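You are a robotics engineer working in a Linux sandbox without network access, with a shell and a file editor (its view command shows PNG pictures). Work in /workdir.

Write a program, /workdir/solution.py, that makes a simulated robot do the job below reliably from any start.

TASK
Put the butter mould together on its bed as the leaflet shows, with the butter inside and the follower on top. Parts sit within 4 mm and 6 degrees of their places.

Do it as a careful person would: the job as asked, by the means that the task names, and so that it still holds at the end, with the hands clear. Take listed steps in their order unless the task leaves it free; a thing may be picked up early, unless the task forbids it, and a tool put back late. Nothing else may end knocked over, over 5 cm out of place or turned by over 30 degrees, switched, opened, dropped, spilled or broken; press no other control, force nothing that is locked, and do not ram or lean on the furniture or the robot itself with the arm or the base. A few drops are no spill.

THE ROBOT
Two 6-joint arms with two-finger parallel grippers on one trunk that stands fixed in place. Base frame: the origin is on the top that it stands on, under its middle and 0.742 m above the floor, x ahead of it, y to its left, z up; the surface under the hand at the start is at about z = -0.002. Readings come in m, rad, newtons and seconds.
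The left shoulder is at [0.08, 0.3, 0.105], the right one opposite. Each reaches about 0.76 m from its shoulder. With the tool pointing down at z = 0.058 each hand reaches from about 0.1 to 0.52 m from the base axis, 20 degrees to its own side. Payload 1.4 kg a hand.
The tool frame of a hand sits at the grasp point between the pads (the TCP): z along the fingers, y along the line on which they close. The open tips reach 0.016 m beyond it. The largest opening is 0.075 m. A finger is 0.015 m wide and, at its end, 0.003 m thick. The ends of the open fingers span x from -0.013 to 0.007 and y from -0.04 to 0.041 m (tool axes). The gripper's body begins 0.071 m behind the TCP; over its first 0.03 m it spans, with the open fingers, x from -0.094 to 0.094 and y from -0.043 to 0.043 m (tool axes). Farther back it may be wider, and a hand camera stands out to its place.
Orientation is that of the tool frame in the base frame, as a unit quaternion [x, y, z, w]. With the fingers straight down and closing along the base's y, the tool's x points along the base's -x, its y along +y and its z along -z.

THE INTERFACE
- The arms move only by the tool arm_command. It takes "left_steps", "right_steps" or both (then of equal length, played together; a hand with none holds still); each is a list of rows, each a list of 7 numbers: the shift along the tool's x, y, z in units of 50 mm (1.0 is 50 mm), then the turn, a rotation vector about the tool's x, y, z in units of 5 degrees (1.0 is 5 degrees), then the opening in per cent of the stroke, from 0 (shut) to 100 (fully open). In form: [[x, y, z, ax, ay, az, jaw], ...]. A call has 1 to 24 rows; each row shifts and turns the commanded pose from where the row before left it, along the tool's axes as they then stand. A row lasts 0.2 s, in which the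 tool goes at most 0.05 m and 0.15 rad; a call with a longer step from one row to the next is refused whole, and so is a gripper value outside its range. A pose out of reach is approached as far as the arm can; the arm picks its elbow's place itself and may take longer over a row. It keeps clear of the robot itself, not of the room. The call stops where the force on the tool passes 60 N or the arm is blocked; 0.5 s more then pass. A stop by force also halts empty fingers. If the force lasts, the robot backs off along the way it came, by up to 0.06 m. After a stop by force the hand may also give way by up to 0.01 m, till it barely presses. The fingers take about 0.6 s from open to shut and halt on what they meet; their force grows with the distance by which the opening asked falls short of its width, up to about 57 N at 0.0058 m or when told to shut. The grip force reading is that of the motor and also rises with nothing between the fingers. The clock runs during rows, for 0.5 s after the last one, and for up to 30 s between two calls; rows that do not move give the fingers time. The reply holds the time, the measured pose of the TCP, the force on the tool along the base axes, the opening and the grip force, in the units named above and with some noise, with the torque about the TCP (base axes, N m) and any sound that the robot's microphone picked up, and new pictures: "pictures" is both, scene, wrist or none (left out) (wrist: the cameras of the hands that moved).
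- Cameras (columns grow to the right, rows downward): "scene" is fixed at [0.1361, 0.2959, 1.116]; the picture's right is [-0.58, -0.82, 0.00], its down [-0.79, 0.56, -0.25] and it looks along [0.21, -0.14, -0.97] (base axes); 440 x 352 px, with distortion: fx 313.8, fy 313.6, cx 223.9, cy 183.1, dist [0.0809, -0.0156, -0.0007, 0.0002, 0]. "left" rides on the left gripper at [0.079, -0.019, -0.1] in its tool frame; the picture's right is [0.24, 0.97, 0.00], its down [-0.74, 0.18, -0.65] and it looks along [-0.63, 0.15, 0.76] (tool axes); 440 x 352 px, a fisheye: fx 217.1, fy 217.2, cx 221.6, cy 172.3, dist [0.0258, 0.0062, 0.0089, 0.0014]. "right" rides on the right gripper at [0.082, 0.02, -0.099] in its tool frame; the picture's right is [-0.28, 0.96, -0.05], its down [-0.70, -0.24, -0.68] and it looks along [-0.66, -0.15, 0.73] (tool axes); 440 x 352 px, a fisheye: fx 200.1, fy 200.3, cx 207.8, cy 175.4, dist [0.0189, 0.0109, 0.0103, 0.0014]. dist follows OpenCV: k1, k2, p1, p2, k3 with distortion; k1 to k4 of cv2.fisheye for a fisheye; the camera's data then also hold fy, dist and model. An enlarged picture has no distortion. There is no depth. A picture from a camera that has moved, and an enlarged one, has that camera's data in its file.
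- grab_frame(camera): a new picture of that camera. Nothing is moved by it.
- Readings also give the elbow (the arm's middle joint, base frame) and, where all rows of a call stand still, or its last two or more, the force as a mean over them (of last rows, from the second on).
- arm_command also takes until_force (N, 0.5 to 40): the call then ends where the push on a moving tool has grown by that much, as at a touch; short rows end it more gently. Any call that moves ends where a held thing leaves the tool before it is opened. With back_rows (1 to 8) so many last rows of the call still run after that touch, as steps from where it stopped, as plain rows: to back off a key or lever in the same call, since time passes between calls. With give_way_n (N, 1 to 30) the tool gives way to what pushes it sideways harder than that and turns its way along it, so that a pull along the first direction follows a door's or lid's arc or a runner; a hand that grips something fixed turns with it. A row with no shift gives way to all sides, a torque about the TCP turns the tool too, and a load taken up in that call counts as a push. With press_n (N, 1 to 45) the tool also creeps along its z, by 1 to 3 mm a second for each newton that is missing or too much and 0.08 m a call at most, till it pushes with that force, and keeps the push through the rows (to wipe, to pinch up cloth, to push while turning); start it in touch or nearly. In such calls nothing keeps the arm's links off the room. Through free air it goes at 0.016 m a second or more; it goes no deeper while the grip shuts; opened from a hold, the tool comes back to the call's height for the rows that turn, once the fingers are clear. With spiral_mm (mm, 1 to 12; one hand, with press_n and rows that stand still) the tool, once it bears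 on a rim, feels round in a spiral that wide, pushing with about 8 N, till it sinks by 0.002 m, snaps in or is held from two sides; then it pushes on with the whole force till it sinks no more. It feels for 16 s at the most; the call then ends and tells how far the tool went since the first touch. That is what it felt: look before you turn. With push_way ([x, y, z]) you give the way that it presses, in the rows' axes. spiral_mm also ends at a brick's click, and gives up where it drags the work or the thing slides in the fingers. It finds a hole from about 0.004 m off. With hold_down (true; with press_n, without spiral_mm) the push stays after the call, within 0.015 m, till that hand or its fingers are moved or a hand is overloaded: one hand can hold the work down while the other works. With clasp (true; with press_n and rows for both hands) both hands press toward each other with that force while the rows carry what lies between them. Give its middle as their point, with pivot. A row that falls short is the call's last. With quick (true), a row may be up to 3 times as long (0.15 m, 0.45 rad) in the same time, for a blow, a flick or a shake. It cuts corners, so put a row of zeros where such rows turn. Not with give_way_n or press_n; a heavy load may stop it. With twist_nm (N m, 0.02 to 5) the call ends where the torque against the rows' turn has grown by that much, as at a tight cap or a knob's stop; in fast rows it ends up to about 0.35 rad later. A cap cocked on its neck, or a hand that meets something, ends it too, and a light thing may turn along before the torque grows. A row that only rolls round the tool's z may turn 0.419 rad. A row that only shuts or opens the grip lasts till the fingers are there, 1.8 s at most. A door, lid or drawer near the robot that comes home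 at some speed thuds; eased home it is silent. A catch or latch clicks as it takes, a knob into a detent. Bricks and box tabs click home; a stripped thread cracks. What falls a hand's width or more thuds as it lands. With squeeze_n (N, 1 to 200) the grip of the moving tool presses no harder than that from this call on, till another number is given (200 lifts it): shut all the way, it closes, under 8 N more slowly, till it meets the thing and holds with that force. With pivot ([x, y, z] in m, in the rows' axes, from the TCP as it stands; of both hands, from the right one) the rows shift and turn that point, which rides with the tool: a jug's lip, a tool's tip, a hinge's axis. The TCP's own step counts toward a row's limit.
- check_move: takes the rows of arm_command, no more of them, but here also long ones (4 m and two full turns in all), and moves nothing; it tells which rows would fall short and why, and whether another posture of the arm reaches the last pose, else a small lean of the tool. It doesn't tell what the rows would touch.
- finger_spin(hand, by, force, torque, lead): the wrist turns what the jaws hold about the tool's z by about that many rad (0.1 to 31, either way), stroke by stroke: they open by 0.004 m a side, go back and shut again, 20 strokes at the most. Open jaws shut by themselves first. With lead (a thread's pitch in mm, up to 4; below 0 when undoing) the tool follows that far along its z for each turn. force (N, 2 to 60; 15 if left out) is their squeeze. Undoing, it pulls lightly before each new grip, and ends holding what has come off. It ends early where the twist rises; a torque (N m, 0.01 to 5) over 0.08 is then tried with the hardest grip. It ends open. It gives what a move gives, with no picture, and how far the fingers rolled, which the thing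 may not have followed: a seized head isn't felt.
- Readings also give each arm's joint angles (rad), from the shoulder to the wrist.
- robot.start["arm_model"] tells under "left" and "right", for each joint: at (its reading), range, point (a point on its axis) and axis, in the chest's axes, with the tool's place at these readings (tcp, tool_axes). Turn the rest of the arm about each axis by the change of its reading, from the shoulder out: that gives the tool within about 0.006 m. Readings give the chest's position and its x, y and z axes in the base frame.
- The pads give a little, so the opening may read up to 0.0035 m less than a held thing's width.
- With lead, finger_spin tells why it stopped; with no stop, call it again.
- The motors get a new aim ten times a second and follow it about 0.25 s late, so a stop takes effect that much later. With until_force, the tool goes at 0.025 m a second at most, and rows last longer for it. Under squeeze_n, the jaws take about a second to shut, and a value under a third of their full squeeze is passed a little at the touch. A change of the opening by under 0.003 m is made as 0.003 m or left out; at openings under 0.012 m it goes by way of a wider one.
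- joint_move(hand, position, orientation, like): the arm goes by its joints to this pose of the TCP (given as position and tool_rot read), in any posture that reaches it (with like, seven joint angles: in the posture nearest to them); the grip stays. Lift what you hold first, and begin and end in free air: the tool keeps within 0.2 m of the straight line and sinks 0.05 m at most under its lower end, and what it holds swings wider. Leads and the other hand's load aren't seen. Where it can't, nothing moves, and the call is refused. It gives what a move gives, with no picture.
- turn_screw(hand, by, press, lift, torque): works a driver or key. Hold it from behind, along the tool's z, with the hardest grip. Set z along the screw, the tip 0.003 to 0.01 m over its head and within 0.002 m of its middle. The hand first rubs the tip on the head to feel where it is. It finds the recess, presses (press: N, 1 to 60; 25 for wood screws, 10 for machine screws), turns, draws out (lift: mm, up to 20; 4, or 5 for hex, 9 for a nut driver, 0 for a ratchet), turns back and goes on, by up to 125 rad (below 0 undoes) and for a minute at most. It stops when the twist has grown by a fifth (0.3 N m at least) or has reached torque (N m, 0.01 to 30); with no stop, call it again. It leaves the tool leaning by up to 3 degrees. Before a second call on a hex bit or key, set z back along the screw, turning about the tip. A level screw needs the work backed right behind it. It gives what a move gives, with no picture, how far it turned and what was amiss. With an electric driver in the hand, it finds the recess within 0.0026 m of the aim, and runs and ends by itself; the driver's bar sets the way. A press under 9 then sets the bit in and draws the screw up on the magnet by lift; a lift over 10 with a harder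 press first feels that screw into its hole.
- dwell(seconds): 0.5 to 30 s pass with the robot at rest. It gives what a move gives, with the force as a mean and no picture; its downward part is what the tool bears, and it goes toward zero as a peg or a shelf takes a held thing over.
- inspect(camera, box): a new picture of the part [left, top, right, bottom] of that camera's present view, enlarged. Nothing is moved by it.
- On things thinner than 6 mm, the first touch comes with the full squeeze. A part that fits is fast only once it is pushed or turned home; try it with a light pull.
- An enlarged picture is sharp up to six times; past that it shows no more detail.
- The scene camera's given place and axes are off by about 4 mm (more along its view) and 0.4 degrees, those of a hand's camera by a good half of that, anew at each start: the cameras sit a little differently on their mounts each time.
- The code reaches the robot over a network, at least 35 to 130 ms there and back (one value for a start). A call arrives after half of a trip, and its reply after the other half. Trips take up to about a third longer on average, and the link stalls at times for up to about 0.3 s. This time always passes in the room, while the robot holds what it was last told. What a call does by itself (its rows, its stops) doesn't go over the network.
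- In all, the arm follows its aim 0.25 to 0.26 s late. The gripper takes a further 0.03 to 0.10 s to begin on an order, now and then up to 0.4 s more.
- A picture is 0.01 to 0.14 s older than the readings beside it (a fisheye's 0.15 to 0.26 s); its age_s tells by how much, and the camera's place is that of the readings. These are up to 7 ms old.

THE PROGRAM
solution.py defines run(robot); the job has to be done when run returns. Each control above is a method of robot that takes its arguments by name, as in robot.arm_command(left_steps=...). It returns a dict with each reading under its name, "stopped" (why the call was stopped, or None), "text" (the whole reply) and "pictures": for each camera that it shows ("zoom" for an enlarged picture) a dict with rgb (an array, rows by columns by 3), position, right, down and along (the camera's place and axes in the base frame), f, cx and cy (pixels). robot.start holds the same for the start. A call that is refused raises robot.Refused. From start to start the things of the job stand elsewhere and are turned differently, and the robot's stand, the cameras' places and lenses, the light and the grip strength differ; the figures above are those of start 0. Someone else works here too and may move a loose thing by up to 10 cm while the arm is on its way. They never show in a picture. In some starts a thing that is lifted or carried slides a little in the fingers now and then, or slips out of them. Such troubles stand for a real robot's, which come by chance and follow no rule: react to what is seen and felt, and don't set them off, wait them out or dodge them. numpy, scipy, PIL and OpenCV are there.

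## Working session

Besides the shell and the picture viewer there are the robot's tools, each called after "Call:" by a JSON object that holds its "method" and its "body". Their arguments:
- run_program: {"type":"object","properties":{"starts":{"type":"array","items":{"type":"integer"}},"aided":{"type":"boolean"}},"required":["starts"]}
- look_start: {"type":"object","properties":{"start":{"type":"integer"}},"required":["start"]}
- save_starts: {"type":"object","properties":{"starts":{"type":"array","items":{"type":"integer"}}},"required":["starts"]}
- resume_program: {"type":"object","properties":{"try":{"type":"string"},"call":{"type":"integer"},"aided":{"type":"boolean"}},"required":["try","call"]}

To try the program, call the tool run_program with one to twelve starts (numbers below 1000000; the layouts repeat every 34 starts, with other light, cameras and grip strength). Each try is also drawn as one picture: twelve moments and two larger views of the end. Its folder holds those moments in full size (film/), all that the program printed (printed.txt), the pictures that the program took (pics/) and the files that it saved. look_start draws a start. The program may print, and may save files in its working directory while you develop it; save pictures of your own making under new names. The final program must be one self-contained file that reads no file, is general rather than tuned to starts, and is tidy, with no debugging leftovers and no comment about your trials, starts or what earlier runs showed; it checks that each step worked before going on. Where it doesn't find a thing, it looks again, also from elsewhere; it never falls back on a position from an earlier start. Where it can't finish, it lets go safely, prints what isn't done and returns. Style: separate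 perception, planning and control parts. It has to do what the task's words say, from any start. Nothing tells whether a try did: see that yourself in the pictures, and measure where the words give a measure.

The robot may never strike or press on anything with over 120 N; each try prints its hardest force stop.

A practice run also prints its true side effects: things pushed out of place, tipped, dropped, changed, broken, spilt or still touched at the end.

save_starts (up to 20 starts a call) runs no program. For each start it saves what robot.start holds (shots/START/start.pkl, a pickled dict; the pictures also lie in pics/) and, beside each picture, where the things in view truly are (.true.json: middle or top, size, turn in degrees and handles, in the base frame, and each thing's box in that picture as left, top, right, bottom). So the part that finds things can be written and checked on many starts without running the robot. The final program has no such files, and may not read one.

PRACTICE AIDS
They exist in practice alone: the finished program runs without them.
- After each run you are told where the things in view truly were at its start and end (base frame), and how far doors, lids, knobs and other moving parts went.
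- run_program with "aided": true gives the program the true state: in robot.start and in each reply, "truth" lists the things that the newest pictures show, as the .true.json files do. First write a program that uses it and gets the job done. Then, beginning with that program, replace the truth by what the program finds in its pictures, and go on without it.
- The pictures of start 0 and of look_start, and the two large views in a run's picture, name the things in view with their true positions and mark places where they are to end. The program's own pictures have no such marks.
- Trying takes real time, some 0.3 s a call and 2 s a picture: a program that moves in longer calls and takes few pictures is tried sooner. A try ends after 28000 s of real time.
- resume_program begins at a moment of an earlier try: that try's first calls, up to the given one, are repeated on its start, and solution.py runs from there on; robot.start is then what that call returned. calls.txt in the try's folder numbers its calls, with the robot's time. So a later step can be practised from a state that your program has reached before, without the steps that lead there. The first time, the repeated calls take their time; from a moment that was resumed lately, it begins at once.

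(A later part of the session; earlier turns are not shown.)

```bash
cd /workdir && cat src/d_vision.py src/e_search.py
```

```text
# ======================================================================================
# Perception
# ======================================================================================

class Picture:
    """One picture with its lens; frame is the camera's pose, robot lists the solids that may be in its way."""

    def __init__(self, data, frame, robot=()):
        self.rgb, self.frame, self.robot = np.ascontiguousarray(data["rgb"]), frame, list(robot)
        self.table = np.zeros(3)
        self.focal = np.array([data["f"], data.get("fy", data["f"])])
        self.middle = np.array([data["cx"], data["cy"]]) - 0.5
        self.fisheye = data.get("model") == "fisheye"
        self.dist = np.array(data.get("dist", np.zeros(4)), float)[:4 if self.fisheye else 2]
        self.size = np.array(self.rgb.shape[1::-1])
        self.smooth = cv2.GaussianBlur(self.rgb.astype(np.float32), (0, 0), 0.7)
        self.valid = np.zeros(self.rgb.shape[:2], bool)
        self.valid[2:-2, 2:-2] = True
        if self.fisheye:
            rows, columns = np.indices(self.valid.shape)
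            self.valid &= np.hypot(columns - self.middle[0], rows - self.middle[1]) < 1.02 * self.focal[0]

    @staticmethod
    def placed(data):
        """The camera pose that comes with a picture."""
        axes = np.stack([data["right"], data["down"], data["along"]], 1)
        return pose(Rotation.from_matrix(axes).as_matrix(), data["position"])

    def reduced(self, times):
        rgb = cv2.resize(self.rgb, None, fx=1 / times, fy=1 / times, interpolation=cv2.INTER_AREA)
        (f, fy), (cx, cy) = self.focal / times, (self.middle + 0.5) / times
        lens = dict(f=f, fy=fy, cx=cx, cy=cy, dist=self.dist, model="fisheye" if self.fisheye else None)
        return Picture(dict(lens, rgb=rgb), self.frame, self.robot)

    def bent(self, r):
        return r * (1 + sum(k * r ** (2 * i + 2) for i, k in enumerate(self.dist)))

    def project(self, points):
        p = apply(inverse(self.frame.world), points)
        aside = np.maximum(np.hypot(p[..., 0], p[..., 1]), 1e-9)
        if self.fisheye:
            r = np.minimum(np.arctan2(aside, p[..., 2]), 1.8)
        else:
            r = np.minimum(aside / np.maximum(p[..., 2], 1e-6), 1.3 if self.dist.any() else 20)
        return self.middle + self.focal * p[..., :2] * (self.bent(r) / aside)[..., None]

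    def rays(self, pixels):
        flat = (np.asarray(pixels, float) - self.middle) / self.focal
        r = seen = np.maximum(norm(flat), 1e-9)
        for _ in range(5):
            r = r * seen / self.bent(r)
        angle = r if self.fisheye else np.arctan(r)
        local = np.concatenate([flat * (np.sin(angle) / seen)[..., None], np.cos(angle)[..., None]], -1)
        return local @ self.frame.world[:3, :3].T

    @property
    def eye(self):
        return self.frame.world[:3, 3]

    def on_level(self, pixels, height):
        """Where the pixels' rays meet a level plane; far away if they do not."""
        rays = self.rays(pixels)
        return self.eye + rays * ((height - self.eye[2]) / np.minimum(rays[..., 2], -1e-3))[..., None]

    def shows(self, pixels):
        at = np.clip(np.rint(pixels), 0, self.size - 1).astype(int)
        return self.valid[at[..., 1], at[..., 0]]


def sample(image, pixels):
    """Interpolates an image at an array of pixel positions."""
    flat = np.asarray(pixels, np.float32).reshape(-1, 2)
    grid = np.concatenate([flat, np.zeros((512 - len(flat) % 512, 2), np.float32)]).reshape(-1, 512, 2)
    values = cv2.remap(image, grid, None, cv2.INTER_LINEAR, borderMode=cv2.BORDER_REPLICATE)
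    return values.reshape((-1,) + image.shape[2:])[:len(flat)].reshape(np.shape(pixels)[:-1] + image.shape[2:])


def cast(bodies, eye, rays):
    """For each ray, one over the length to its first hit, the material and the index of the body (or -1)."""
    near, material, which = np.zeros(len(rays)), np.full(len(rays), TABLE), np.full(len(rays), -1)
    for i, body in enumerate(bodies):
        back = inverse(body.world)
        hit, stuff = body.shape.cast(apply(back, eye), rays @ back[:3, :3].T)
        first = hit > near
        near[first], material[first], which[first] = hit[first], stuff[first], i
    return near, material, which


class Outline:
    """The edges of some bodies that a picture should show, and the edges found beside them."""

    PEAKS = 6

    def __init__(self, picture, bodies, others, gap=3.0):
        self.picture, self.bodies = picture, bodies
        eye, found = picture.eye, []
        for i, body in enumerate(bodies):
            world = body.world
            points, tangents = body.shape.edges(apply(inverse(world), eye))
            found.append(np.column_stack([apply(world, points), tangents @ world[:3, :3].T, np.full(len(points), i)]))
        rows = np.concatenate(found)
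        pixels = picture.project(rows[:, :3])
        keep = picture.shows(pixels) & (norm(np.cross(unit(rows[:, :3] - eye), rows[:, 3:6])) > 0.15)
        rows, pixels = rows[keep], pixels[keep]
        everything = list(bodies) + [body for body in others if body not in bodies] + picture.robot
        rays = rows[:, :3] - eye
        keep = np.flatnonzero(cast(everything, eye, rays)[0] < 1 + 0.6 * MM / norm(rays))
        keep = keep[np.unique(np.rint(pixels[keep] / gap) @ (1, 4096), return_index=True)[1]]
        rows, pixels = rows[keep], pixels[keep]
        along = unit(picture.project(rows[:, :3] + 0.1 * MM * rows[:, 3:6]) - pixels)
        normals = along[:, ::-1] * (1, -1)
        beside = np.concatenate([pixels + step * normals for step in (-1.5, 1.5)])
        sides = cast(everything, eye, picture.rays(beside))[1].reshape(2, -1)
        fingers = np.array([body.kind == "finger" for body in bodies])[rows[:, 6].astype(int)]
        keep = (sides == ROBOT).sum(0) == fingers
        self.points, self.owner = rows[keep, :3], rows[keep, 6].astype(int)
        self.pixels, self.normals, self.along, self.sides = pixels[keep], normals[keep], along[keep], sides[:, keep]

    def slopes(self, frames):
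        """How far each edge point moves across its edge, in pixels, for a twist of each frame."""
        steps = self.picture.project(self.points[:, None] + 0.01 * MM * np.eye(3)) - self.pixels[:, None]
        pull = (steps * self.normals[:, None]).sum(2) / (0.01 * MM)
        columns = []
        for frame in frames:
            world = frame.world
            sign = np.array([frame in body.lineage() for body in self.bodies], float)[self.owner]
            sign = (sign - (frame in self.picture.frame.lineage()))[:, None]
            columns += [sign * (pull @ world[:3, :3]), sign * (np.cross(self.points - world[:3, 3], pull) @ world[:3, :3])]
        return np.concatenate(columns, 1)

    def search(self, reach):
        """The offsets and merits of the best edges within reach pixels across each edge point."""
        steps = np.arange(-reach - 3, reach + 4)
        track = self.pixels[:, None] + steps[:, None] * self.normals[:, None]
        strips = [sample(self.picture.smooth, track + k * self.along[:, None]) for k in (-1.5, 0, 1.5)]
        mean = sum(strips) / 3
        shiny = ((self.sides == BRASS).sum(0) == 1)[:, None, None]      # only warmth tells where brass ends
        level = np.where(shiny, mean, ndimage.uniform_filter1d(mean, 9, axis=1)) + 10
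        rise, heed = np.gradient(mean, axis=1), np.where(shiny, (0, 1, 0), 1).astype(np.float32)
        across = (rise / level) @ TINT_AXES.T * heed
        slant = norm(((strips[2] - strips[0]) / 3 / level) @ TINT_AXES.T * heed)
        strength = norm(across)
        sharp = np.where(shiny[..., 0], strength, norm(rise @ TINT_AXES.T))
        merit = np.clip(strength - 0.006, 0, None) / (strength + 0.025)
        merit *= np.clip(1.3 - 1.5 * slant / (strength + 0.005), 0, 1) * self.picture.shows(track)
        change = TINTS[self.sides[1]] - TINTS[self.sides[0]]
        agree = (unit(across) * unit(change)[:, None]).sum(2)
        merit *= np.where(norm(change)[:, None] > 0.1, np.clip(0.6 + 0.7 * agree, 0.12, 1), 0.7)
        before, here, after = sharp[:, 2:-4], sharp[:, 3:-3], sharp[:, 4:-2]
        merit = merit[:, 3:-3] * ((here > before) & (here >= after))
        offset = steps[3:-3] + np.clip((after - before) / np.maximum(4 * here - 2 * (before + after), 1e-6), -1, 1)
        best = np.argsort(-merit, 1)[:, :min(self.PEAKS, reach)]
        return np.take_along_axis(offset, best, 1), np.take_along_axis(merit, best, 1)


def spread(shifts, turns):
    """The covariance of a pose from its standard deviations in mm and degrees."""
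    return np.diag(np.concatenate([np.broadcast_to(shifts, 3) * MM, np.broadcast_to(turns, 3) * DEG]) ** 2)


class Fit:
    """Moves free frames until the bodies' edges lie on the edges in the pictures.

    free maps each frame to the covariance of its present pose. The unknowns are counted in
    standard deviations, so that this prior knowledge weighs in as a plain sum of squares.
    """

    WEIGHT = 0.35

    def __init__(self, pictures, bodies, others, free):
        self.pictures, self.bodies, self.others = pictures, list(bodies), others
        self.frames = list(free)
        self.first = [frame.local for frame in self.frames]
        self.basis = np.zeros((6 * len(free), 6 * len(free)))
        for i, covariance in enumerate(free.values()):
            values, vectors = np.linalg.eigh(covariance)
            self.basis[6 * i:6 * i + 6, 6 * i:6 * i + 6] = vectors * np.sqrt(np.maximum(values, 0))
        self.basis = self.basis[:, np.abs(self.basis).max(0) > 1e-9]
        self.state = np.zeros(self.basis.shape[1])
        self.stiffness = np.eye(len(self.state))

    def gather(self, gap, reach=None):
        self.outlines = [Outline(picture, self.bodies, self.others, gap) for picture in self.pictures]
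        self.slopes = np.concatenate([outline.slopes(self.frames) for outline in self.outlines]) @ self.basis
        if reach is None:
            reach = int(np.clip(2.5 * np.percentile(norm(self.slopes), 85), 5, 45)) if len(self.slopes) else 5
        offsets, merits = zip(*[outline.search(reach) for outline in self.outlines])
        self.offsets, self.merits = np.concatenate(offsets).astype(np.float32), np.concatenate(merits).astype(np.float32)
        self.owner = np.concatenate([outline.owner for outline in self.outlines])
        self.gathered = self.state
        return reach

    def pulls(self, states, blur):
        misses = self.offsets.T[:, None] - ((states - self.gathered) @ self.slopes.T).astype(np.float32)
        return misses, self.merits.T[:, None] * np.exp(misses ** 2 * np.float32(-0.5 / blur ** 2))

    def scores(self, states, blur):
        return self.pulls(states, blur)[1].max(0).sum(1) - 0.5 * (states ** 2).sum(1)

    def descend(self, states, blur, rounds):
        size = len(self.state)
        squares = (self.slopes[:, :, None] * self.slopes[:, None]).reshape(-1, size * size)
        for _ in range(rounds):
            misses, weights = self.pulls(states, blur)
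            weight = weights.max(0) * self.WEIGHT / min(blur, 2.0) ** 2
            miss = (weights ** 2 * misses).sum(0) / ((weights ** 2).sum(0) + 1e-12)
            stiffness = (weight @ squares).reshape(-1, size, size) + np.eye(size)
            states = states + np.linalg.solve(stiffness, ((weight * miss) @ self.slopes - states)[..., None])[..., 0]
        self.stiffness = stiffness[0]
        return states

    def adopt(self, state):
        self.state = state
        for frame, first, twist in zip(self.frames, self.first, (self.basis @ state).reshape(-1, 6)):
            frame.local = nudged(first, twist)

    def resume(self):
        """Goes on from where other fits have moved the frames to."""
        twists = np.concatenate([twist_between(first, frame.local) for first, frame in zip(self.first, self.frames)])
        self.adopt(np.linalg.lstsq(self.basis, twists, rcond=None)[0])
        return self

    def undo(self):
        self.adopt(0 * self.state)

    def search(self, tries=400):
        """Looks through all poses that the prior allows."""
        blur = max(self.gather(6.0) / 6, 1.5)
        states = np.random.default_rng(0).normal(size=(tries, len(self.state))) * np.linspace(0.2, 1.2, tries)[:, None]
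        states = np.vstack([self.state, states[np.argsort(-self.scores(states, blur))[:24]]])
        while blur > 1.1:
            states = self.descend(states, blur, 3)
            blur *= 0.65
        self.adopt(states[np.argmax(self.scores(states, 1.3))])
        return self

    def refine(self, blurs=(2.0, 1.0)):
        for blur in blurs:
            self.gather(3.0, 5)
            self.adopt(self.descend(self.descend(self.state[None], blur, 4), 0.8 * blur, 4)[0])
        return self

    def support(self, *bodies):
        """How well the edges of these bodies, or of all, were found (0 to 1), and how many points tell so."""
        merit = self.pulls(self.state[None], 1.0)[1].max(0)[0]
        if bodies:
            merit = merit[np.isin(self.owner, [self.bodies.index(body) for body in bodies])]
        return merit.sum() / max(len(merit), 1), len(merit)

    def covariance(self, frame):
        rows = self.basis[6 * self.frames.index(frame):][:6]
        return rows @ np.linalg.inv(self.stiffness) @ rows.T


def likeness(tints, material):
    """From 1 for a tint, counted from the table's, that suits the material, to -1 for one that does not."""
    suits, table = (-0.5 * (((tints - TINTS[i]) / TINT_SPREADS[i]) ** 2).sum(-1) for i in (material, TABLE))
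    return np.tanh(0.6 * (suits - np.maximum(table + 2.5, -4.5))).astype(np.float32)


class TopView:
    """A picture laid flat on the table's plane, in which things are sought by colour and silhouette."""

    STEP = 1.25 * MM

    def __init__(self, picture, level, low, high):
        self.picture, self.level, self.low, self.eye = picture, level, np.array(low, float), picture.eye
        cells = np.ceil((np.array(high) - low) / (4 * self.STEP)).astype(int)
        grid = np.stack(np.meshgrid(*(low[i] + (np.arange(cells[i]) + 0.5) * 4 * self.STEP for i in (0, 1)), level), -1)[:, :, 0]
        pixels = picture.project(grid)
        shown = picture.shows(pixels)
        shown[shown] = cast(picture.robot, self.eye, grid[shown] - self.eye)[0] < 1
        self.shown = np.kron(shown, np.ones((4, 4), bool))
        self.tints = tint(sample(picture.smooth, cv2.resize(pixels, None, fx=4, fy=4)))
        picture.table = self.commonest(self.tints[2::4, 2::4][shown])
        self.tints -= picture.table

    @staticmethod
    def commonest(tints):
        middle = np.median(tints, 0) if len(tints) else np.zeros(3)
        for _ in range(12):
            weights = np.exp(-0.5 * (((tints - middle) / (0.3, 0.1, 0.06)) ** 2).sum(1))
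            middle = (weights @ tints + 1e-9 * middle) / (weights.sum() + 1e-9)
        return middle

    def bare(self, points):
        """The share of bare table round each point."""
        plain = (norm((self.tints + (0.12, 0, 0)) / (0.38, 0.16, 0.09)) < 1) & self.shown
        return sample(np.pad(cv2.blur(np.float32(plain), (12, 12)), 1), (points - self.low) / self.STEP + 0.5)

    def paint(self, canvas, body, value, low, step):
        for hull in body.shape.hulls:
            rays = apply(body.world, hull) - self.eye
            drop = self.level - self.eye[2]
            flat = self.eye[:2] + rays[:, :2] * (drop / np.minimum(rays[:, 2:], 0.1 * drop))
            cv2.fillConvexPoly(canvas, cv2.convexHull(np.int32(((flat - low) / step - 0.5) * 8)), value, shift=3)

    def guesses(self, bodies, rests, known, count):
        """The likeliest poses of bodies[0], on which the other bodies ride, as (score, pose)."""
        first, shape = bodies[0], bodies[0].shape
        coarse = int(np.clip(np.sort(np.ptp(shape.corners, axis=0))[1] / (17 * self.STEP), 1, 8))
        step, corner = coarse * self.STEP, self.low - (coarse - 1) * self.STEP / 2
        free = self.shown[::coarse, ::coarse].astype(np.uint8)
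        for body in known:
            self.paint(free, body, 0, corner, step)
        free = cv2.erode(free, np.ones((3, 3), np.uint8), iterations=2 // coarse)
        maps = {material: likeness(self.tints[::coarse, ::coarse], material) * free
                for material in {body.shape.materials[0] for body in bodies}}
        blobs = cv2.morphologyEx(np.uint8(np.max(list(maps.values()), 0) > 0), cv2.MORPH_OPEN, np.ones((3, 3), np.uint8))
        reach = int(shape.radius / step) + 2
        density = cv2.blur(blobs.astype(np.float32), (reach, reach)) * blobs
        saved, found = first.local, []
        for _ in range(25):
            _, most, _, seed = cv2.minMaxLoc(density)
            if most < 0.1:
                break
            cv2.circle(density, seed, int(1.5 * reach), 0, -1)
            spot = np.append(corner + (np.array(seed) + 0.5) * step, self.level)
            for rest in rests:
                found += self.match(bodies, rest, spot, seed, maps, reach, step)
        first.local = saved
        return sorted(found, key=lambda guess: -guess[0])[:count]

    def match(self, bodies, rest, spot, seed, maps, reach, step):
        """Slides the silhouette, in many headings, round a seed; gives the best two."""
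        bodies[0].local = shift(*spot) @ rest
        top = max(apply(body.world, body.shape.corners)[:, 2].max() for body in bodies) - self.level
        smear = (spot - self.eye)[:2] * top / max(self.eye[2] - self.level - top, 0.3 * top) / 2
        smear = np.rint(np.clip(smear / step, -2 * reach, 2 * reach))
        size, slack = 2 * (reach + np.abs(smear).astype(int)) + 11, int(1.8 * reach)
        start = np.array(seed) + smear - size // 2 - slack
        windows = {material: cv2.warpAffine(values, np.column_stack([np.eye(2), -start]), tuple(size + 2 * slack))
                   for material, values in maps.items()}
        found = []
        for angle in np.arange(0, 360, 12) * DEG:
            bodies[0].local = shift(*spot) @ turn(z=angle) @ rest
            canvas = np.zeros(size[::-1], np.uint8)
            for body in bodies:
                self.paint(canvas, body, int(body.shape.materials[0]), spot[:2] + (smear - size / 2) * step, step)
            rim = (cv2.dilate(canvas, np.ones((7, 7), np.uint8)) > 0) & (canvas == 0)
            scores = sum(cv2.matchTemplate(window, np.float32(0.65 * (canvas == material) / max((canvas > 0).sum(), 1)
                                                              - 0.35 * rim / max(rim.sum(), 1) / len(windows)), cv2.TM_CCORR)
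                         for material, window in windows.items())
            _, score, _, at = cv2.minMaxLoc(scores)
            found.append((score, shift(*((np.array(at) - slack) * step)) @ bodies[0].local))
        best = max(range(len(found)), key=lambda i: found[i][0])
        other = max((found[(best + k) % len(found)] for k in range(4, len(found) - 3)), key=lambda guess: guess[0])
        return [found[best], other]


def colour_match(picture, body, others):
    """How well the body's colour fills its silhouette and no more (-1 to 1), and the share of it that shows."""
    pixels = picture.project(apply(body.world, body.shape.corners))
    size = np.ptp(pixels, axis=0)
    step = max(np.sqrt(size.prod()) / 50, 1.0)
    grid = np.stack(np.meshgrid(*(pixels[:, i].min() + np.arange(-4, size[i] / step + 5) * step for i in (0, 1))), -1)
    rays = picture.rays(grid.reshape(-1, 2))
    own, (near, _, which) = cast([body], picture.eye, rays)[0], cast(others + picture.robot, picture.eye, rays)
    inside, shown = (own > 0).reshape(grid.shape[:2]), picture.shows(grid)
    seen = (own > near).reshape(inside.shape) & shown
    rim = ndimage.binary_dilation(inside, iterations=4) & ~ndimage.binary_dilation(inside) & shown
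    rim &= (which < 0).reshape(inside.shape)
    tints = tint(sample(picture.smooth, grid)) - picture.table
    like = likeness(tints, body.shape.materials[0])
    if body.kind == "butter" and norm(picture.eye - body.centre) > 0.22:      # unlike wood, its top is plain
        heights = (picture.eye[2] + rays[:, 2] / np.maximum(own, 0.01)).reshape(inside.shape)
        top = ndimage.binary_erosion(seen & (heights > body.centre[2] + 0.018), iterations=3)
        if top.sum() > 30: debug("top", tints[top].std(0), tints[top].mean(0))
        if top.sum() > 30 and tints[top, 0].std() > 0.07:
            return -0.5, seen.sum() / (inside.sum() + 1)
    score = 0.6 * like[seen].sum() / (seen.sum() + 1) - 0.4 * like[rim].sum() / (rim.sum() + 1)
    return score, seen.sum() / (inside.sum() + 1)


class Calibration:
    """Learns where one hand truly is when its motors give a certain reading.

    The error, a twist of the tool, is linear in unknown joint offsets, sags and a misplaced foot.
    What these leave over is taken to be alike in like postures: a Gaussian process.
    """

    MASSES = np.array([1.2, 0.6, 0.4, 0.6])     # kg at elbow, wrist pitch, wrist yaw and palm
    PLAY = np.array([2.2, 0.6, 0.8, 1.0, 1.3, 1.7]) / 1000

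    def __init__(self, kin):
        self.kin, self.seen, self.rows, self.values = kin, [], [], np.zeros(0)
        self.gram = np.zeros((0, 0))

    def features(self, read, load):
        q = self.kin.solve(read)
        jacobian, points = self.kin.jacobian(q), self.kin.chain(q + 1e-4 * np.eye(7, 6))
        heights = np.column_stack([points[0][:, 1:, 2], (points[1] @ (-0.044, 0, -0.09, 1))[:, 2]]) @ self.MASSES
        weight, payload = (heights[:6] - heights[6]) / 1e-4, load * read[2, :3] @ jacobian[:3]
        soft = np.array([0, 1, 1.5, 4, 4, 4]) * 2 * DEG
        linear = np.column_stack([jacobian * 2 * DEG, jacobian * soft * weight, jacobian * soft * payload,
                                  carry(inverse(read) @ shift(*self.kin.foot)) @ np.sqrt(spread(6, 0.6)),
                                  np.append((read[:3, 3] - self.kin.foot) @ read[:3, :3], (0, 0, 0)) * 0.008,
                                  np.sqrt(spread(1.5, 0.4))])
        jitter = (jacobian * self.PLAY ** 2) @ jacobian.T + spread(0.2, 0.05)
        return q, linear, np.column_stack([jacobian * 0.15 * DEG, np.sqrt(spread(0.5, 0.1))]), jitter

    @staticmethod
    def kernel(a, b):
        return a[1] @ b[1].T + np.exp(-norm(a[0] - b[0]) / 0.8) * a[2] @ b[2].T

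    def links(self, features):
        return np.concatenate([np.zeros((0, 6))] + [rows @ self.kernel(old, features) for rows, old in zip(self.rows, self.seen)])

    def error(self, read, load):
        """The expected twist from the reading to the true pose, and its covariance."""
        features = self.features(read, load)
        links = self.links(features)
        gain = self.inverse @ links if len(links) else links
        return gain.T @ self.values, self.kernel(features, features) + features[3] - links.T @ gain

    def learn(self, read, load, true, doubt):
        """Takes in a pose, with its covariance, that a fit has made of the expected one."""
        mean, prior = self.error(read, load)
        root = np.linalg.inv(np.linalg.cholesky(prior))
        left, axes = np.linalg.eigh(root @ doubt @ root.T)
        left, axes = np.maximum(left[left < 0.9], 1e-5), axes.T[left < 0.9] @ root
        weights = np.sqrt(1 / left - 1)
        rows, features = weights[:, None] * axes, self.features(read, load)
        values = rows @ mean + rows @ (twist_between(read, true) - mean) / (1 - left)
        links = self.links(features) @ rows.T
        own = rows @ (self.kernel(features, features) + features[3]) @ rows.T + np.eye(len(rows))
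        self.gram = np.block([[self.gram, links], [links.T, own]])
        self.inverse, self.values = np.linalg.inv(self.gram), np.append(self.values, values)
        self.seen.append(features)
        self.rows.append(rows)
```

```bash
cd /workdir && cat src/f_scene.py
```

```text
class Stance(Frame):
    """The true tool pose of an arm at one reading, with the camera and the solids that ride on it."""

    def __init__(self, limb, read, opening):
        super().__init__()
        self.limb, self.read, self.opening, self.load = limb, read, opening, limb.load
        self.expect()
        figure = limb.figure
        self.camera = Frame(figure.mount, self)
        links = inverse(self.local) @ figure.link_poses(figure.kin.solve(self.local))
        self.solids = [Body("robot", shape, shift(y=sign * opening / 2), self) for sign, shape in figure.gloves.items()]
        self.solids += [Body("robot", shape, where, self) for shape, where in zip([figure.PALM, *figure.LINKS], [None, *links])]
        self.bracket = [Body("robot", figure.CAMERA, None, self.camera), Body("robot", figure.stalk, None, self)]

    def expect(self):
        error, self.doubt = self.limb.calibration.error(self.read, self.load)
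        self.local = nudged(self.read, error)


class Limb:
    """What is known of one arm."""

    def __init__(self, hand, start):
        self.hand, self.held, self.load, self.stance = hand, None, 0.0, None
        self.figure = Figure(hand, inverse(self.reading(start)) @ Picture.placed(start["pictures"][hand]))
        self.kin, self.calibration = self.figure.kin, Calibration(self.figure.kin)
        self.update(start)

    def reading(self, reply):
        return pose(Rotation.from_quat(reply[self.hand + "_tool_rot"]).as_matrix(), reply[self.hand + "_position"])

    def update(self, reply):
        read, opening, old = self.reading(reply), reply[self.hand + "_grip_width"], self.stance
        if not old or abs(opening - old.opening) > MM or norm(twist_between(old.read, read) * (1, 1, 1, 0.07, 0.07, 0.07)) > 0.4 * MM:
            self.stance = Stance(self, read, opening)
        if self.held:
            self.held.parent = self.stance

    @property
    def tool(self):
        return self.stance.local

    @property
    def posture(self):
        return self.kin.solve(self.tool)

    def take(self, part):
        part.attach(self.stance)
        self.held, self.load = part, Kit.MASSES[part.kind]

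    def let_go(self):
        if self.held:
            self.held.attach(None)
        self.held, self.load = None, 0.0

    def reading_for(self, tool):
        """What the motors will read when the tool is truly at this pose."""
        read = tool
        for _ in range(3):
            read = tool @ inverse(nudged(np.eye(4), self.calibration.error(read, self.load)[0]))
        return read


class Cameras:
    """Takes pictures and gives each its place."""

    def __init__(self, robot, limbs):
        self.robot, self.limbs, self.stand = robot, limbs, robot_stand()
        self.fixed = Frame(Picture.placed(robot.start["pictures"]["scene"]))
        self.fixed.doubt = spread((3, 3, 6), 0.35)
        self.lenses = {name: Picture(data, None) for name, data in robot.start["pictures"].items()}

    def frame(self, name):
        return self.fixed if name == "scene" else self.limbs[name].stance.camera

    def solids(self, name):
        return self.stand + [solid for limb in self.limbs.values()
                             for solid in limb.stance.solids + limb.stance.bracket * (limb.hand != name)]

    def lens(self, name):
        """A picture that serves to tell where things would show."""
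        self.lenses[name].frame = self.frame(name)
        return self.lenses[name]

    def whole(self, name):
        return Picture(self.robot.grab_frame(camera=name)["pictures"][name], self.frame(name), self.solids(name))

    def part(self, name, low, high):
        size = self.lenses[name].size
        box = [int(v) for v in (*np.clip(low, 0, size - 30), *np.clip(high, 30, size))]
        try:
            return Picture(self.robot.inspect(camera=name, box=box)["pictures"]["zoom"], self.frame(name), self.solids(name))
        except self.robot.Refused:
            debug("REFUSED", name, box)
            return self.whole(name)

    def close_up(self, name, points):
        pixels = self.lens(name).project(points)
        middle, half = (pixels.min(0) + pixels.max(0)) / 2, np.clip(np.ptp(pixels, axis=0) / 2 + 8, 32, 110)
        return self.part(name, middle - half, middle + half)

    def close_ups(self, points):
        """A close-up from each camera that has some of the points in sight."""
        pictures = []
        for name in self.lenses:
            lens = self.lens(name)
            shown = lens.shows(lens.project(points))
            if (shown & (cast(self.solids(name), lens.eye, points - lens.eye)[0] < 1)).mean() > 0.15:
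                pictures.append(self.close_up(name, points[shown]))
        return pictures

    def mosaic(self, name, points, zoom=3):
        """The whole view, enlarged, and pieced together from sharp parts where it shows the points."""
        data = self.robot.grab_frame(camera=name)["pictures"][name]
        lens, rgb = self.lens(name), cv2.resize(data["rgb"], None, fx=zoom, fy=zoom, interpolation=cv2.INTER_CUBIC)
        pixels = lens.project(points)
        pixels = np.vstack([pixels[lens.shows(pixels)], lens.middle])
        low, high = np.maximum(pixels.min(0) - 8, 0), np.minimum(pixels.max(0) + 8, lens.size)
        counts = np.ceil((high - low) * zoom / lens.size).astype(int)
        for cell in np.ndindex(*counts):
            a, b = (np.rint(low + (high - low) * (np.array(cell) + k) / counts).astype(int) for k in (0, 1))
            if ((pixels >= a) & (pixels < b)).all(1).sum() < 4:
                continue
            tile = self.part(name, a - 3, b + 3)
            grid = np.stack(np.meshgrid(np.arange(a[0], b[0]), np.arange(a[1], b[1])), -1)
            source = cv2.resize(tile.project(lens.eye + lens.rays(grid)), None, fx=zoom, fy=zoom)
            blurred, sharp = rgb[a[1] * zoom:b[1] * zoom, a[0] * zoom:b[0] * zoom], sample(tile.rgb, source)
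            good = tile.shows(source) & np.kron(lens.shows(grid), np.ones((zoom, zoom), bool))
            if good.any():
                blurred[good] = np.clip(sharp[good] * (blurred[good].mean(0) / (sharp[good].mean(0) + 0.01)), 0, 255)
        larger = {key: data[key] * zoom for key in ("f", "fy", "cx", "cy") if key in data}
        return Picture(dict(data, rgb=rgb, **larger), self.frame(name), self.solids(name))

    def measure_mount(self, name):
        """Finds a hand camera's true place from where it sees its own fingers."""
        stance, figure = self.limbs[name].stance, self.limbs[name].figure
        fingers = [Body("finger", shape, shift(y=sign * stance.opening / 2), stance) for sign, shape in figure.fingers.items()]
        picture = self.close_up(name, np.concatenate([apply(finger.world, finger.shape.corners) for finger in fingers]))
        picture.robot = []
        fit = Fit([picture], fingers, [], {stance.camera: spread((1.5, 1.5, 3), 0.12)}).search().refine()
        if fit.support()[0] < 0.35:
            fit.undo()
        figure.mount = stance.camera.local


def level_doubt(body, shifts, turns):
    """The covariance of a body's pose from deviations of its middle along and about the world's axes."""
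    into = carry(inverse(body.world) @ shift(*body.centre))
    return into @ spread(shifts, turns) @ into.T


def area(centre, radius, level):
    """A grid of points on and above a round patch of the table."""
    steps = np.linspace(-radius, radius, 27)
    return np.array([(centre[0] + x, centre[1] + y, level + z)
                     for x in steps for y in steps for z in (0, 0.06) if np.hypot(x, y) <= radius])


class Scene:
    """Where everything is. The world frame is the base frame, pinned to the bolted-down bed."""

    WORK_MIDDLE, WORK_RADIUS = np.array([0.33, 0.0]), 0.62
    CELL = 0.01
    LOOSE = ("butter", "follower", "block", "bar", "bar", "pin", "pin")

    def __init__(self, cameras):
        self.cameras, self.level = cameras, -0.004
        self.kit, self.bed, self.holder, self.bodies = Kit(1.0), None, None, []
        self.cells = np.stack(np.meshgrid(np.arange(-10, 90), np.arange(-70, 70)), -1) * self.CELL
        self.bare = np.zeros(self.cells.shape[:2], np.float32)

    def of_kind(self, kind):
        return [body for body in self.bodies if body.kind == kind]

    def top_view(self, picture, centre=WORK_MIDDLE, radius=WORK_RADIUS):
        return TopView(picture, self.level, np.maximum(centre[:2] - radius, (-0.12, -1)), centre[:2] + radius)

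    def is_bare(self, points):
        """Tells for each point whether a camera has seen the bare table under it."""
        return sample(self.bare, (points[..., :2] - self.cells[0, 0]) / self.CELL) > 0.6

    def sight_bed(self, picture):
        """The pose, as seen in one picture, of a bed of standard size."""
        bed, best = self.kit.body("bed"), (0.3, None, None)
        for _, guess in self.top_view(picture).guesses([bed], self.kit.rests("bed"), [], 4):
            for degrees in (0, 180):
                bed.local = guess @ self.kit.at(degrees=degrees)
                sight = np.append(apply(inverse(bed.local), picture.eye), (0, 0, 0)) * 0.045
                fit = Fit([picture], [bed], [], {bed: spread(6, (2, 2, 4)) + np.outer(sight, sight)})
                support, count = fit.search(1000).search().refine().support()
                if count > 150 and support > best[0]:
                    best = support, bed.local, fit.covariance(bed)
        return best

    def find_bed(self, pictures):
        """Finds the bed's place and the kit's size, and by the bed the cameras' true places."""
        sights = [(picture, *self.sight_bed(picture)) for picture in pictures]
        sights = sorted([sight for sight in sights if sight[2] is not None], key=lambda sight: -sight[1])
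        if not sights:
            return False
        first = sights[0][2]
        sights = [sight for sight in sights if norm(twist_between(first, sight[2]) * (5, 5, 0, 5, 5, 5)) < 1]

        def placed(values):
            return shift(*values[:2], values[2] + 22 * MM * values[4]) @ turn(z=values[3])

        def scaled(picture, seen, scale):
            return pose(seen[:3, :3], picture.eye + scale * (seen[:3, 3] - picture.eye))

        def misfit(values):
            out = [(values[2] - self.level) / 0.005, (values[4] - 1) / 0.05]
            for picture, _, seen, doubt in sights:
                mover = picture.frame.lineage()[-1]
                into = carry(inverse(seen) @ mover.world)
                root = np.linalg.cholesky(into @ mover.doubt @ into.T + 4 * doubt)
                out += list(np.linalg.solve(root, twist_between(placed(values), scaled(picture, seen, values[4]))))
            return out

        values = optimize.least_squares(misfit, [*first[:2, 3], self.level, heading(first), 1.0], loss="soft_l1", f_scale=2).x
        self.level, self.kit = values[2], Kit(values[4])
        self.bed = self.kit.body("bed", placed(values))
        self.bodies.append(self.bed)
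        for picture, _, seen, _ in sights:
            self.register(picture, self.bed.local @ inverse(scaled(picture, seen, values[4])) @ picture.frame.lineage()[-1].local)
        return True

    def register(self, picture, guess=None):
        """Corrects a camera's place by the things whose places are known."""
        mover = picture.frame.lineage()[-1]
        if isinstance(mover, Stance):
            mover.expect()
        fit = Fit([picture], self.marks(), self.bodies, {mover: mover.doubt})
        if guess is None:
            fit.search(1500).search()
        else:
            mover.local = guess
        support, count = fit.resume().refine().support()
        if support < 0.25 or count < 60:
            fit.undo()
            return False
        self.trust(fit, mover)
        return True

    def marks(self):
        return [body for body in self.bodies if body.kind != "leaflet" and not isinstance(body.parent, Stance)]

    @staticmethod
    def trust(fit, mover):
        mover.doubt = fit.covariance(mover)
        if isinstance(mover, Stance):
            mover.limb.calibration.learn(mover.read, mover.load, mover.local, mover.doubt)

    def find_holder(self, pictures):
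        holder = self.kit.body("holder")
        boards = [self.kit.body(kind, where, holder) for kind, where in self.kit.in_holder()]
        if self.seek([holder] + boards, [self.top_view(picture, self.bed.centre, 0.55) for picture in pictures]):
            self.holder = holder
            for board in boards:
                board.attach(None)
                board.doubt = spread((2, 1.5, 1), (1, 0.5, 1))

    def find_leaflet(self, pictures):
        """Breeds places, headings and sizes of the card till it is white inside and not white around."""
        across, along = np.array([-40, -14, -5, 5, 14, 40, 110]), np.linspace(-0.9, 0.9, 7)
        spots = [(sign * (210 - d), 153 + 153 * t, d) for sign in (-1, 1) for d in across for t in along]
        spots += [(210 * t, 153 + sign * (153 - d), d) for sign in (-1, 1) for d in across for t in along]
        x, up, inside = np.array(spots).T
        points = np.column_stack([x, np.where(up > 0, 0.5, 1) * up, 0.866 * np.maximum(up, 0)]) * MM
        maps = []
        for picture in pictures:
            small = picture.reduced(3)
            coarse = np.stack(np.meshgrid(*(np.arange(1.5, n, 4) for n in small.size)), -1)
            free = cast(small.robot + self.bodies, small.eye, small.rays(coarse.reshape(-1, 2)))[2] < 0
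            free = cv2.resize(np.float32(free).reshape(coarse.shape[:2]), tuple(small.size)) * small.valid
            white = (tint(small.rgb) - picture.table) @ (1, -0.8, 0)
            white = np.tanh(4 * white / np.clip(np.percentile(white, 98), 0.25, 0.7) - 2)
            maps.append((small, np.float32(white * free)))

        def scores(trials):
            turned = np.einsum("nij,pj->npi", axis_turns(2, trials[:, 2]), points) * trials[:, 3, None, None]
            placed = turned + np.column_stack([trials[:, :2], np.full(len(trials), self.level)])[:, None]
            whites = sum(sample(white, small.project(placed)) for small, white in maps)
            return whites @ np.where(inside > 0, 1, -0.7) / len(points) - 3 * (trials[:, 3] - 1) ** 2

        random = np.random.default_rng(0)
        middle = np.array([*self.bed.centre[:2], heading(self.bed.local), 1.0])
        trials = middle + random.uniform(-1, 1, (4000, 4)) * (0.75, 0.75, 0.7, 0.07)
        for width in np.geomspace(1.2, 0.05, 20):
            trials = trials[np.argsort(-scores(trials))[:30]]
            steps = random.normal(size=(450, 4)) * (0.04, 0.04, 0.15, 0.04) * width
            trials = np.vstack([trials, np.repeat(trials, 15, 0) + steps])
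        x, y, angle, scale = trials[0]
        debug("found", "leaflet", scores(trials[:1]), scale)
        if scores(trials[:1])[0] > 0.15:
            self.bodies.append(Body("leaflet", leaflet_shape(scale), shift(x, y, self.level) @ turn(z=angle)))

    def evidence(self, picture, group, doubt):
        """Fits a group to one picture and tells how much speaks for it there, or against it if below zero."""
        support, count = Fit([picture], group, self.bodies, {group[0]: doubt}).search().refine().support()
        colour, share = colour_match(picture, group[0], self.bodies + group[1:])
        debug("ev", support, count, colour, share)
        return (support + colour - 0.8 - 2 * max(0.27 - support, 0)) * min(count / 60, 1) * share

    def seek(self, group, views, rests=None):
        """Finds group[0], on which the others ride, anywhere in the views, and adds them to the scene."""
        body, best, tried = group[0], (0.1, None, None), []
        tilt = dict(butter=4, follower=4, pin=8).get(body.kind, 1)
        guesses = [(*guess, view.picture) for view in views
                   for guess in view.guesses(group, rests or self.kit.rests(body.kind), self.bodies, 8)]
        for score, guess, picture in sorted(guesses, key=lambda g: -g[0])[:20]:
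            body.local = guess
            doubt = level_doubt(body, (5, 5, tilt / 2), (tilt, tilt, 7))
            worth = self.evidence(picture, group, doubt) if score > 0.3 else -1
            where = body.local
            if worth < 0 or any(norm(twist_between(old, where) * (20, 20, 20, 1, 1, 1)) < 0.1 for old in tried):
                continue
            tried.append(where)
            for other in [view.picture for view in views if view.picture is not picture]:
                worth += max(self.evidence(other, group, doubt), -0.3)
                body.local = where
            debug("seek", body.kind, score, worth, body.centre)
            if worth > best[0]:
                best = worth, where, doubt
        if best[1] is None:
            return False
        debug("found", body.kind, best[0])
        body.local, body.doubt = best[1], best[2] / 2
        self.bodies += group
        return True

    def missing(self):
        found = [body.kind for body in self.bodies]
        wanted = ("bed", "holder", "leaflet") + self.LOOSE
        return [kind for i, kind in enumerate(wanted) if wanted[:i + 1].count(kind) > found.count(kind)]

    def survey(self, pictures):
        """Looks in the pictures for all that has not been found yet."""
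        if not self.bed and not self.find_bed(pictures):
            return
        placed = [picture for picture in pictures if self.register(picture)]
        if not self.holder:
            self.find_holder(placed)
        placed = [picture for picture in pictures if picture in placed or self.register(picture)]
        views = [self.top_view(picture, self.bed.centre, 0.55) for picture in placed]
        for view in views:
            self.bare = np.maximum(self.bare, view.bare(self.cells))
        if "leaflet" in self.missing():
            self.find_leaflet(placed)
        for kind in self.missing():
            if kind in self.LOOSE:
                self.seek([self.kit.body(kind)], views, self.kit.rests(kind)[:1] if kind == "bar" else None)

    def balance(self, picture):
        """Finds the table's tint in a picture."""
        pixels = np.stack(np.meshgrid(*(np.linspace(0, n, 30) for n in picture.size)), -1).reshape(-1, 2)
        pixels = pixels[picture.shows(pixels)]
        near = norm(picture.on_level(pixels, self.level) - self.bed.centre) < 0.55
        pixels = pixels[near & (cast(self.bodies + picture.robot, picture.eye, picture.rays(pixels))[2] < 0)]
        picture.table = TopView.commonest(tint(sample(picture.smooth, pixels)))
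        return picture

    def locate(self, body, limb, doubt, site=None):
        """Measures a thing, lying or held, against the hand and a site; False if it is not about there."""
        points = body.shape.corners + np.sign(body.shape.corners - body.shape.centre) * 6 * MM
        points = np.concatenate([apply(where, points) for where in (body.world, site) if where is not None])
        pictures = [self.balance(self.cameras.whole(limb.hand))] + self.cameras.close_ups(points)
        debug_save("look", (self, body, limb, doubt, pictures), self.kit)
        return self.measure(body, limb, doubt, pictures)

    def measure(self, body, limb, doubt, pictures):
        stance, wide, held = limb.stance, pictures[0], body is limb.held
        marks = sorted([mark for mark in self.marks() if mark is not body],
                       key=lambda mark: norm(mark.centre - body.centre) - mark.shape.radius)
        marks = [mark for mark in marks if wide.shows(wide.project(apply(mark.world, mark.shape.corners))).any()][:7]
        free = {picture.frame.lineage()[-1]: picture.frame.lineage()[-1].doubt + spread(0.3, 0.02) for picture in pictures}
        stance.expect()
        free.update({mark: mark.doubt for mark in marks if mark is not self.bed})
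        free.update({stance: stance.doubt, body: doubt})
        fit = Fit(pictures, [body] + marks, self.bodies, free)
        if marks or not held:
            Fit([wide], marks + [body] * (not held), self.bodies, {stance: 2 * stance.doubt}).search().refine((2.0,))
        Fit(pictures, [body], self.bodies, {body: doubt}).search(800).search()
        fit.resume().refine((3.0, 2.0, 1.0))
        support, count = fit.support(body)
        colour, share = colour_match(wide, body, [other for other in self.bodies if other is not body])
        debug("look", body.kind, "held" * held, len(pictures), support, count, colour, share, "all", fit.support()[0], "body", md(twist_between(fit.first[fit.frames.index(body)], body.local)), "hand", md(twist_between(fit.first[fit.frames.index(stance)], stance.local)))
        if count < 25 or support + 0.5 * share * min(colour - 0.2, 0) < 0.2:
            fit.undo()
            return False
        self.trust(fit, stance)
        for frame, first in zip(fit.frames, fit.first):
            if isinstance(frame, Body):
                frame.doubt = fit.covariance(frame) + level_doubt(frame, 0.4, 0.2)
            elif frame is not stance:
                frame.local = first
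        return True
```

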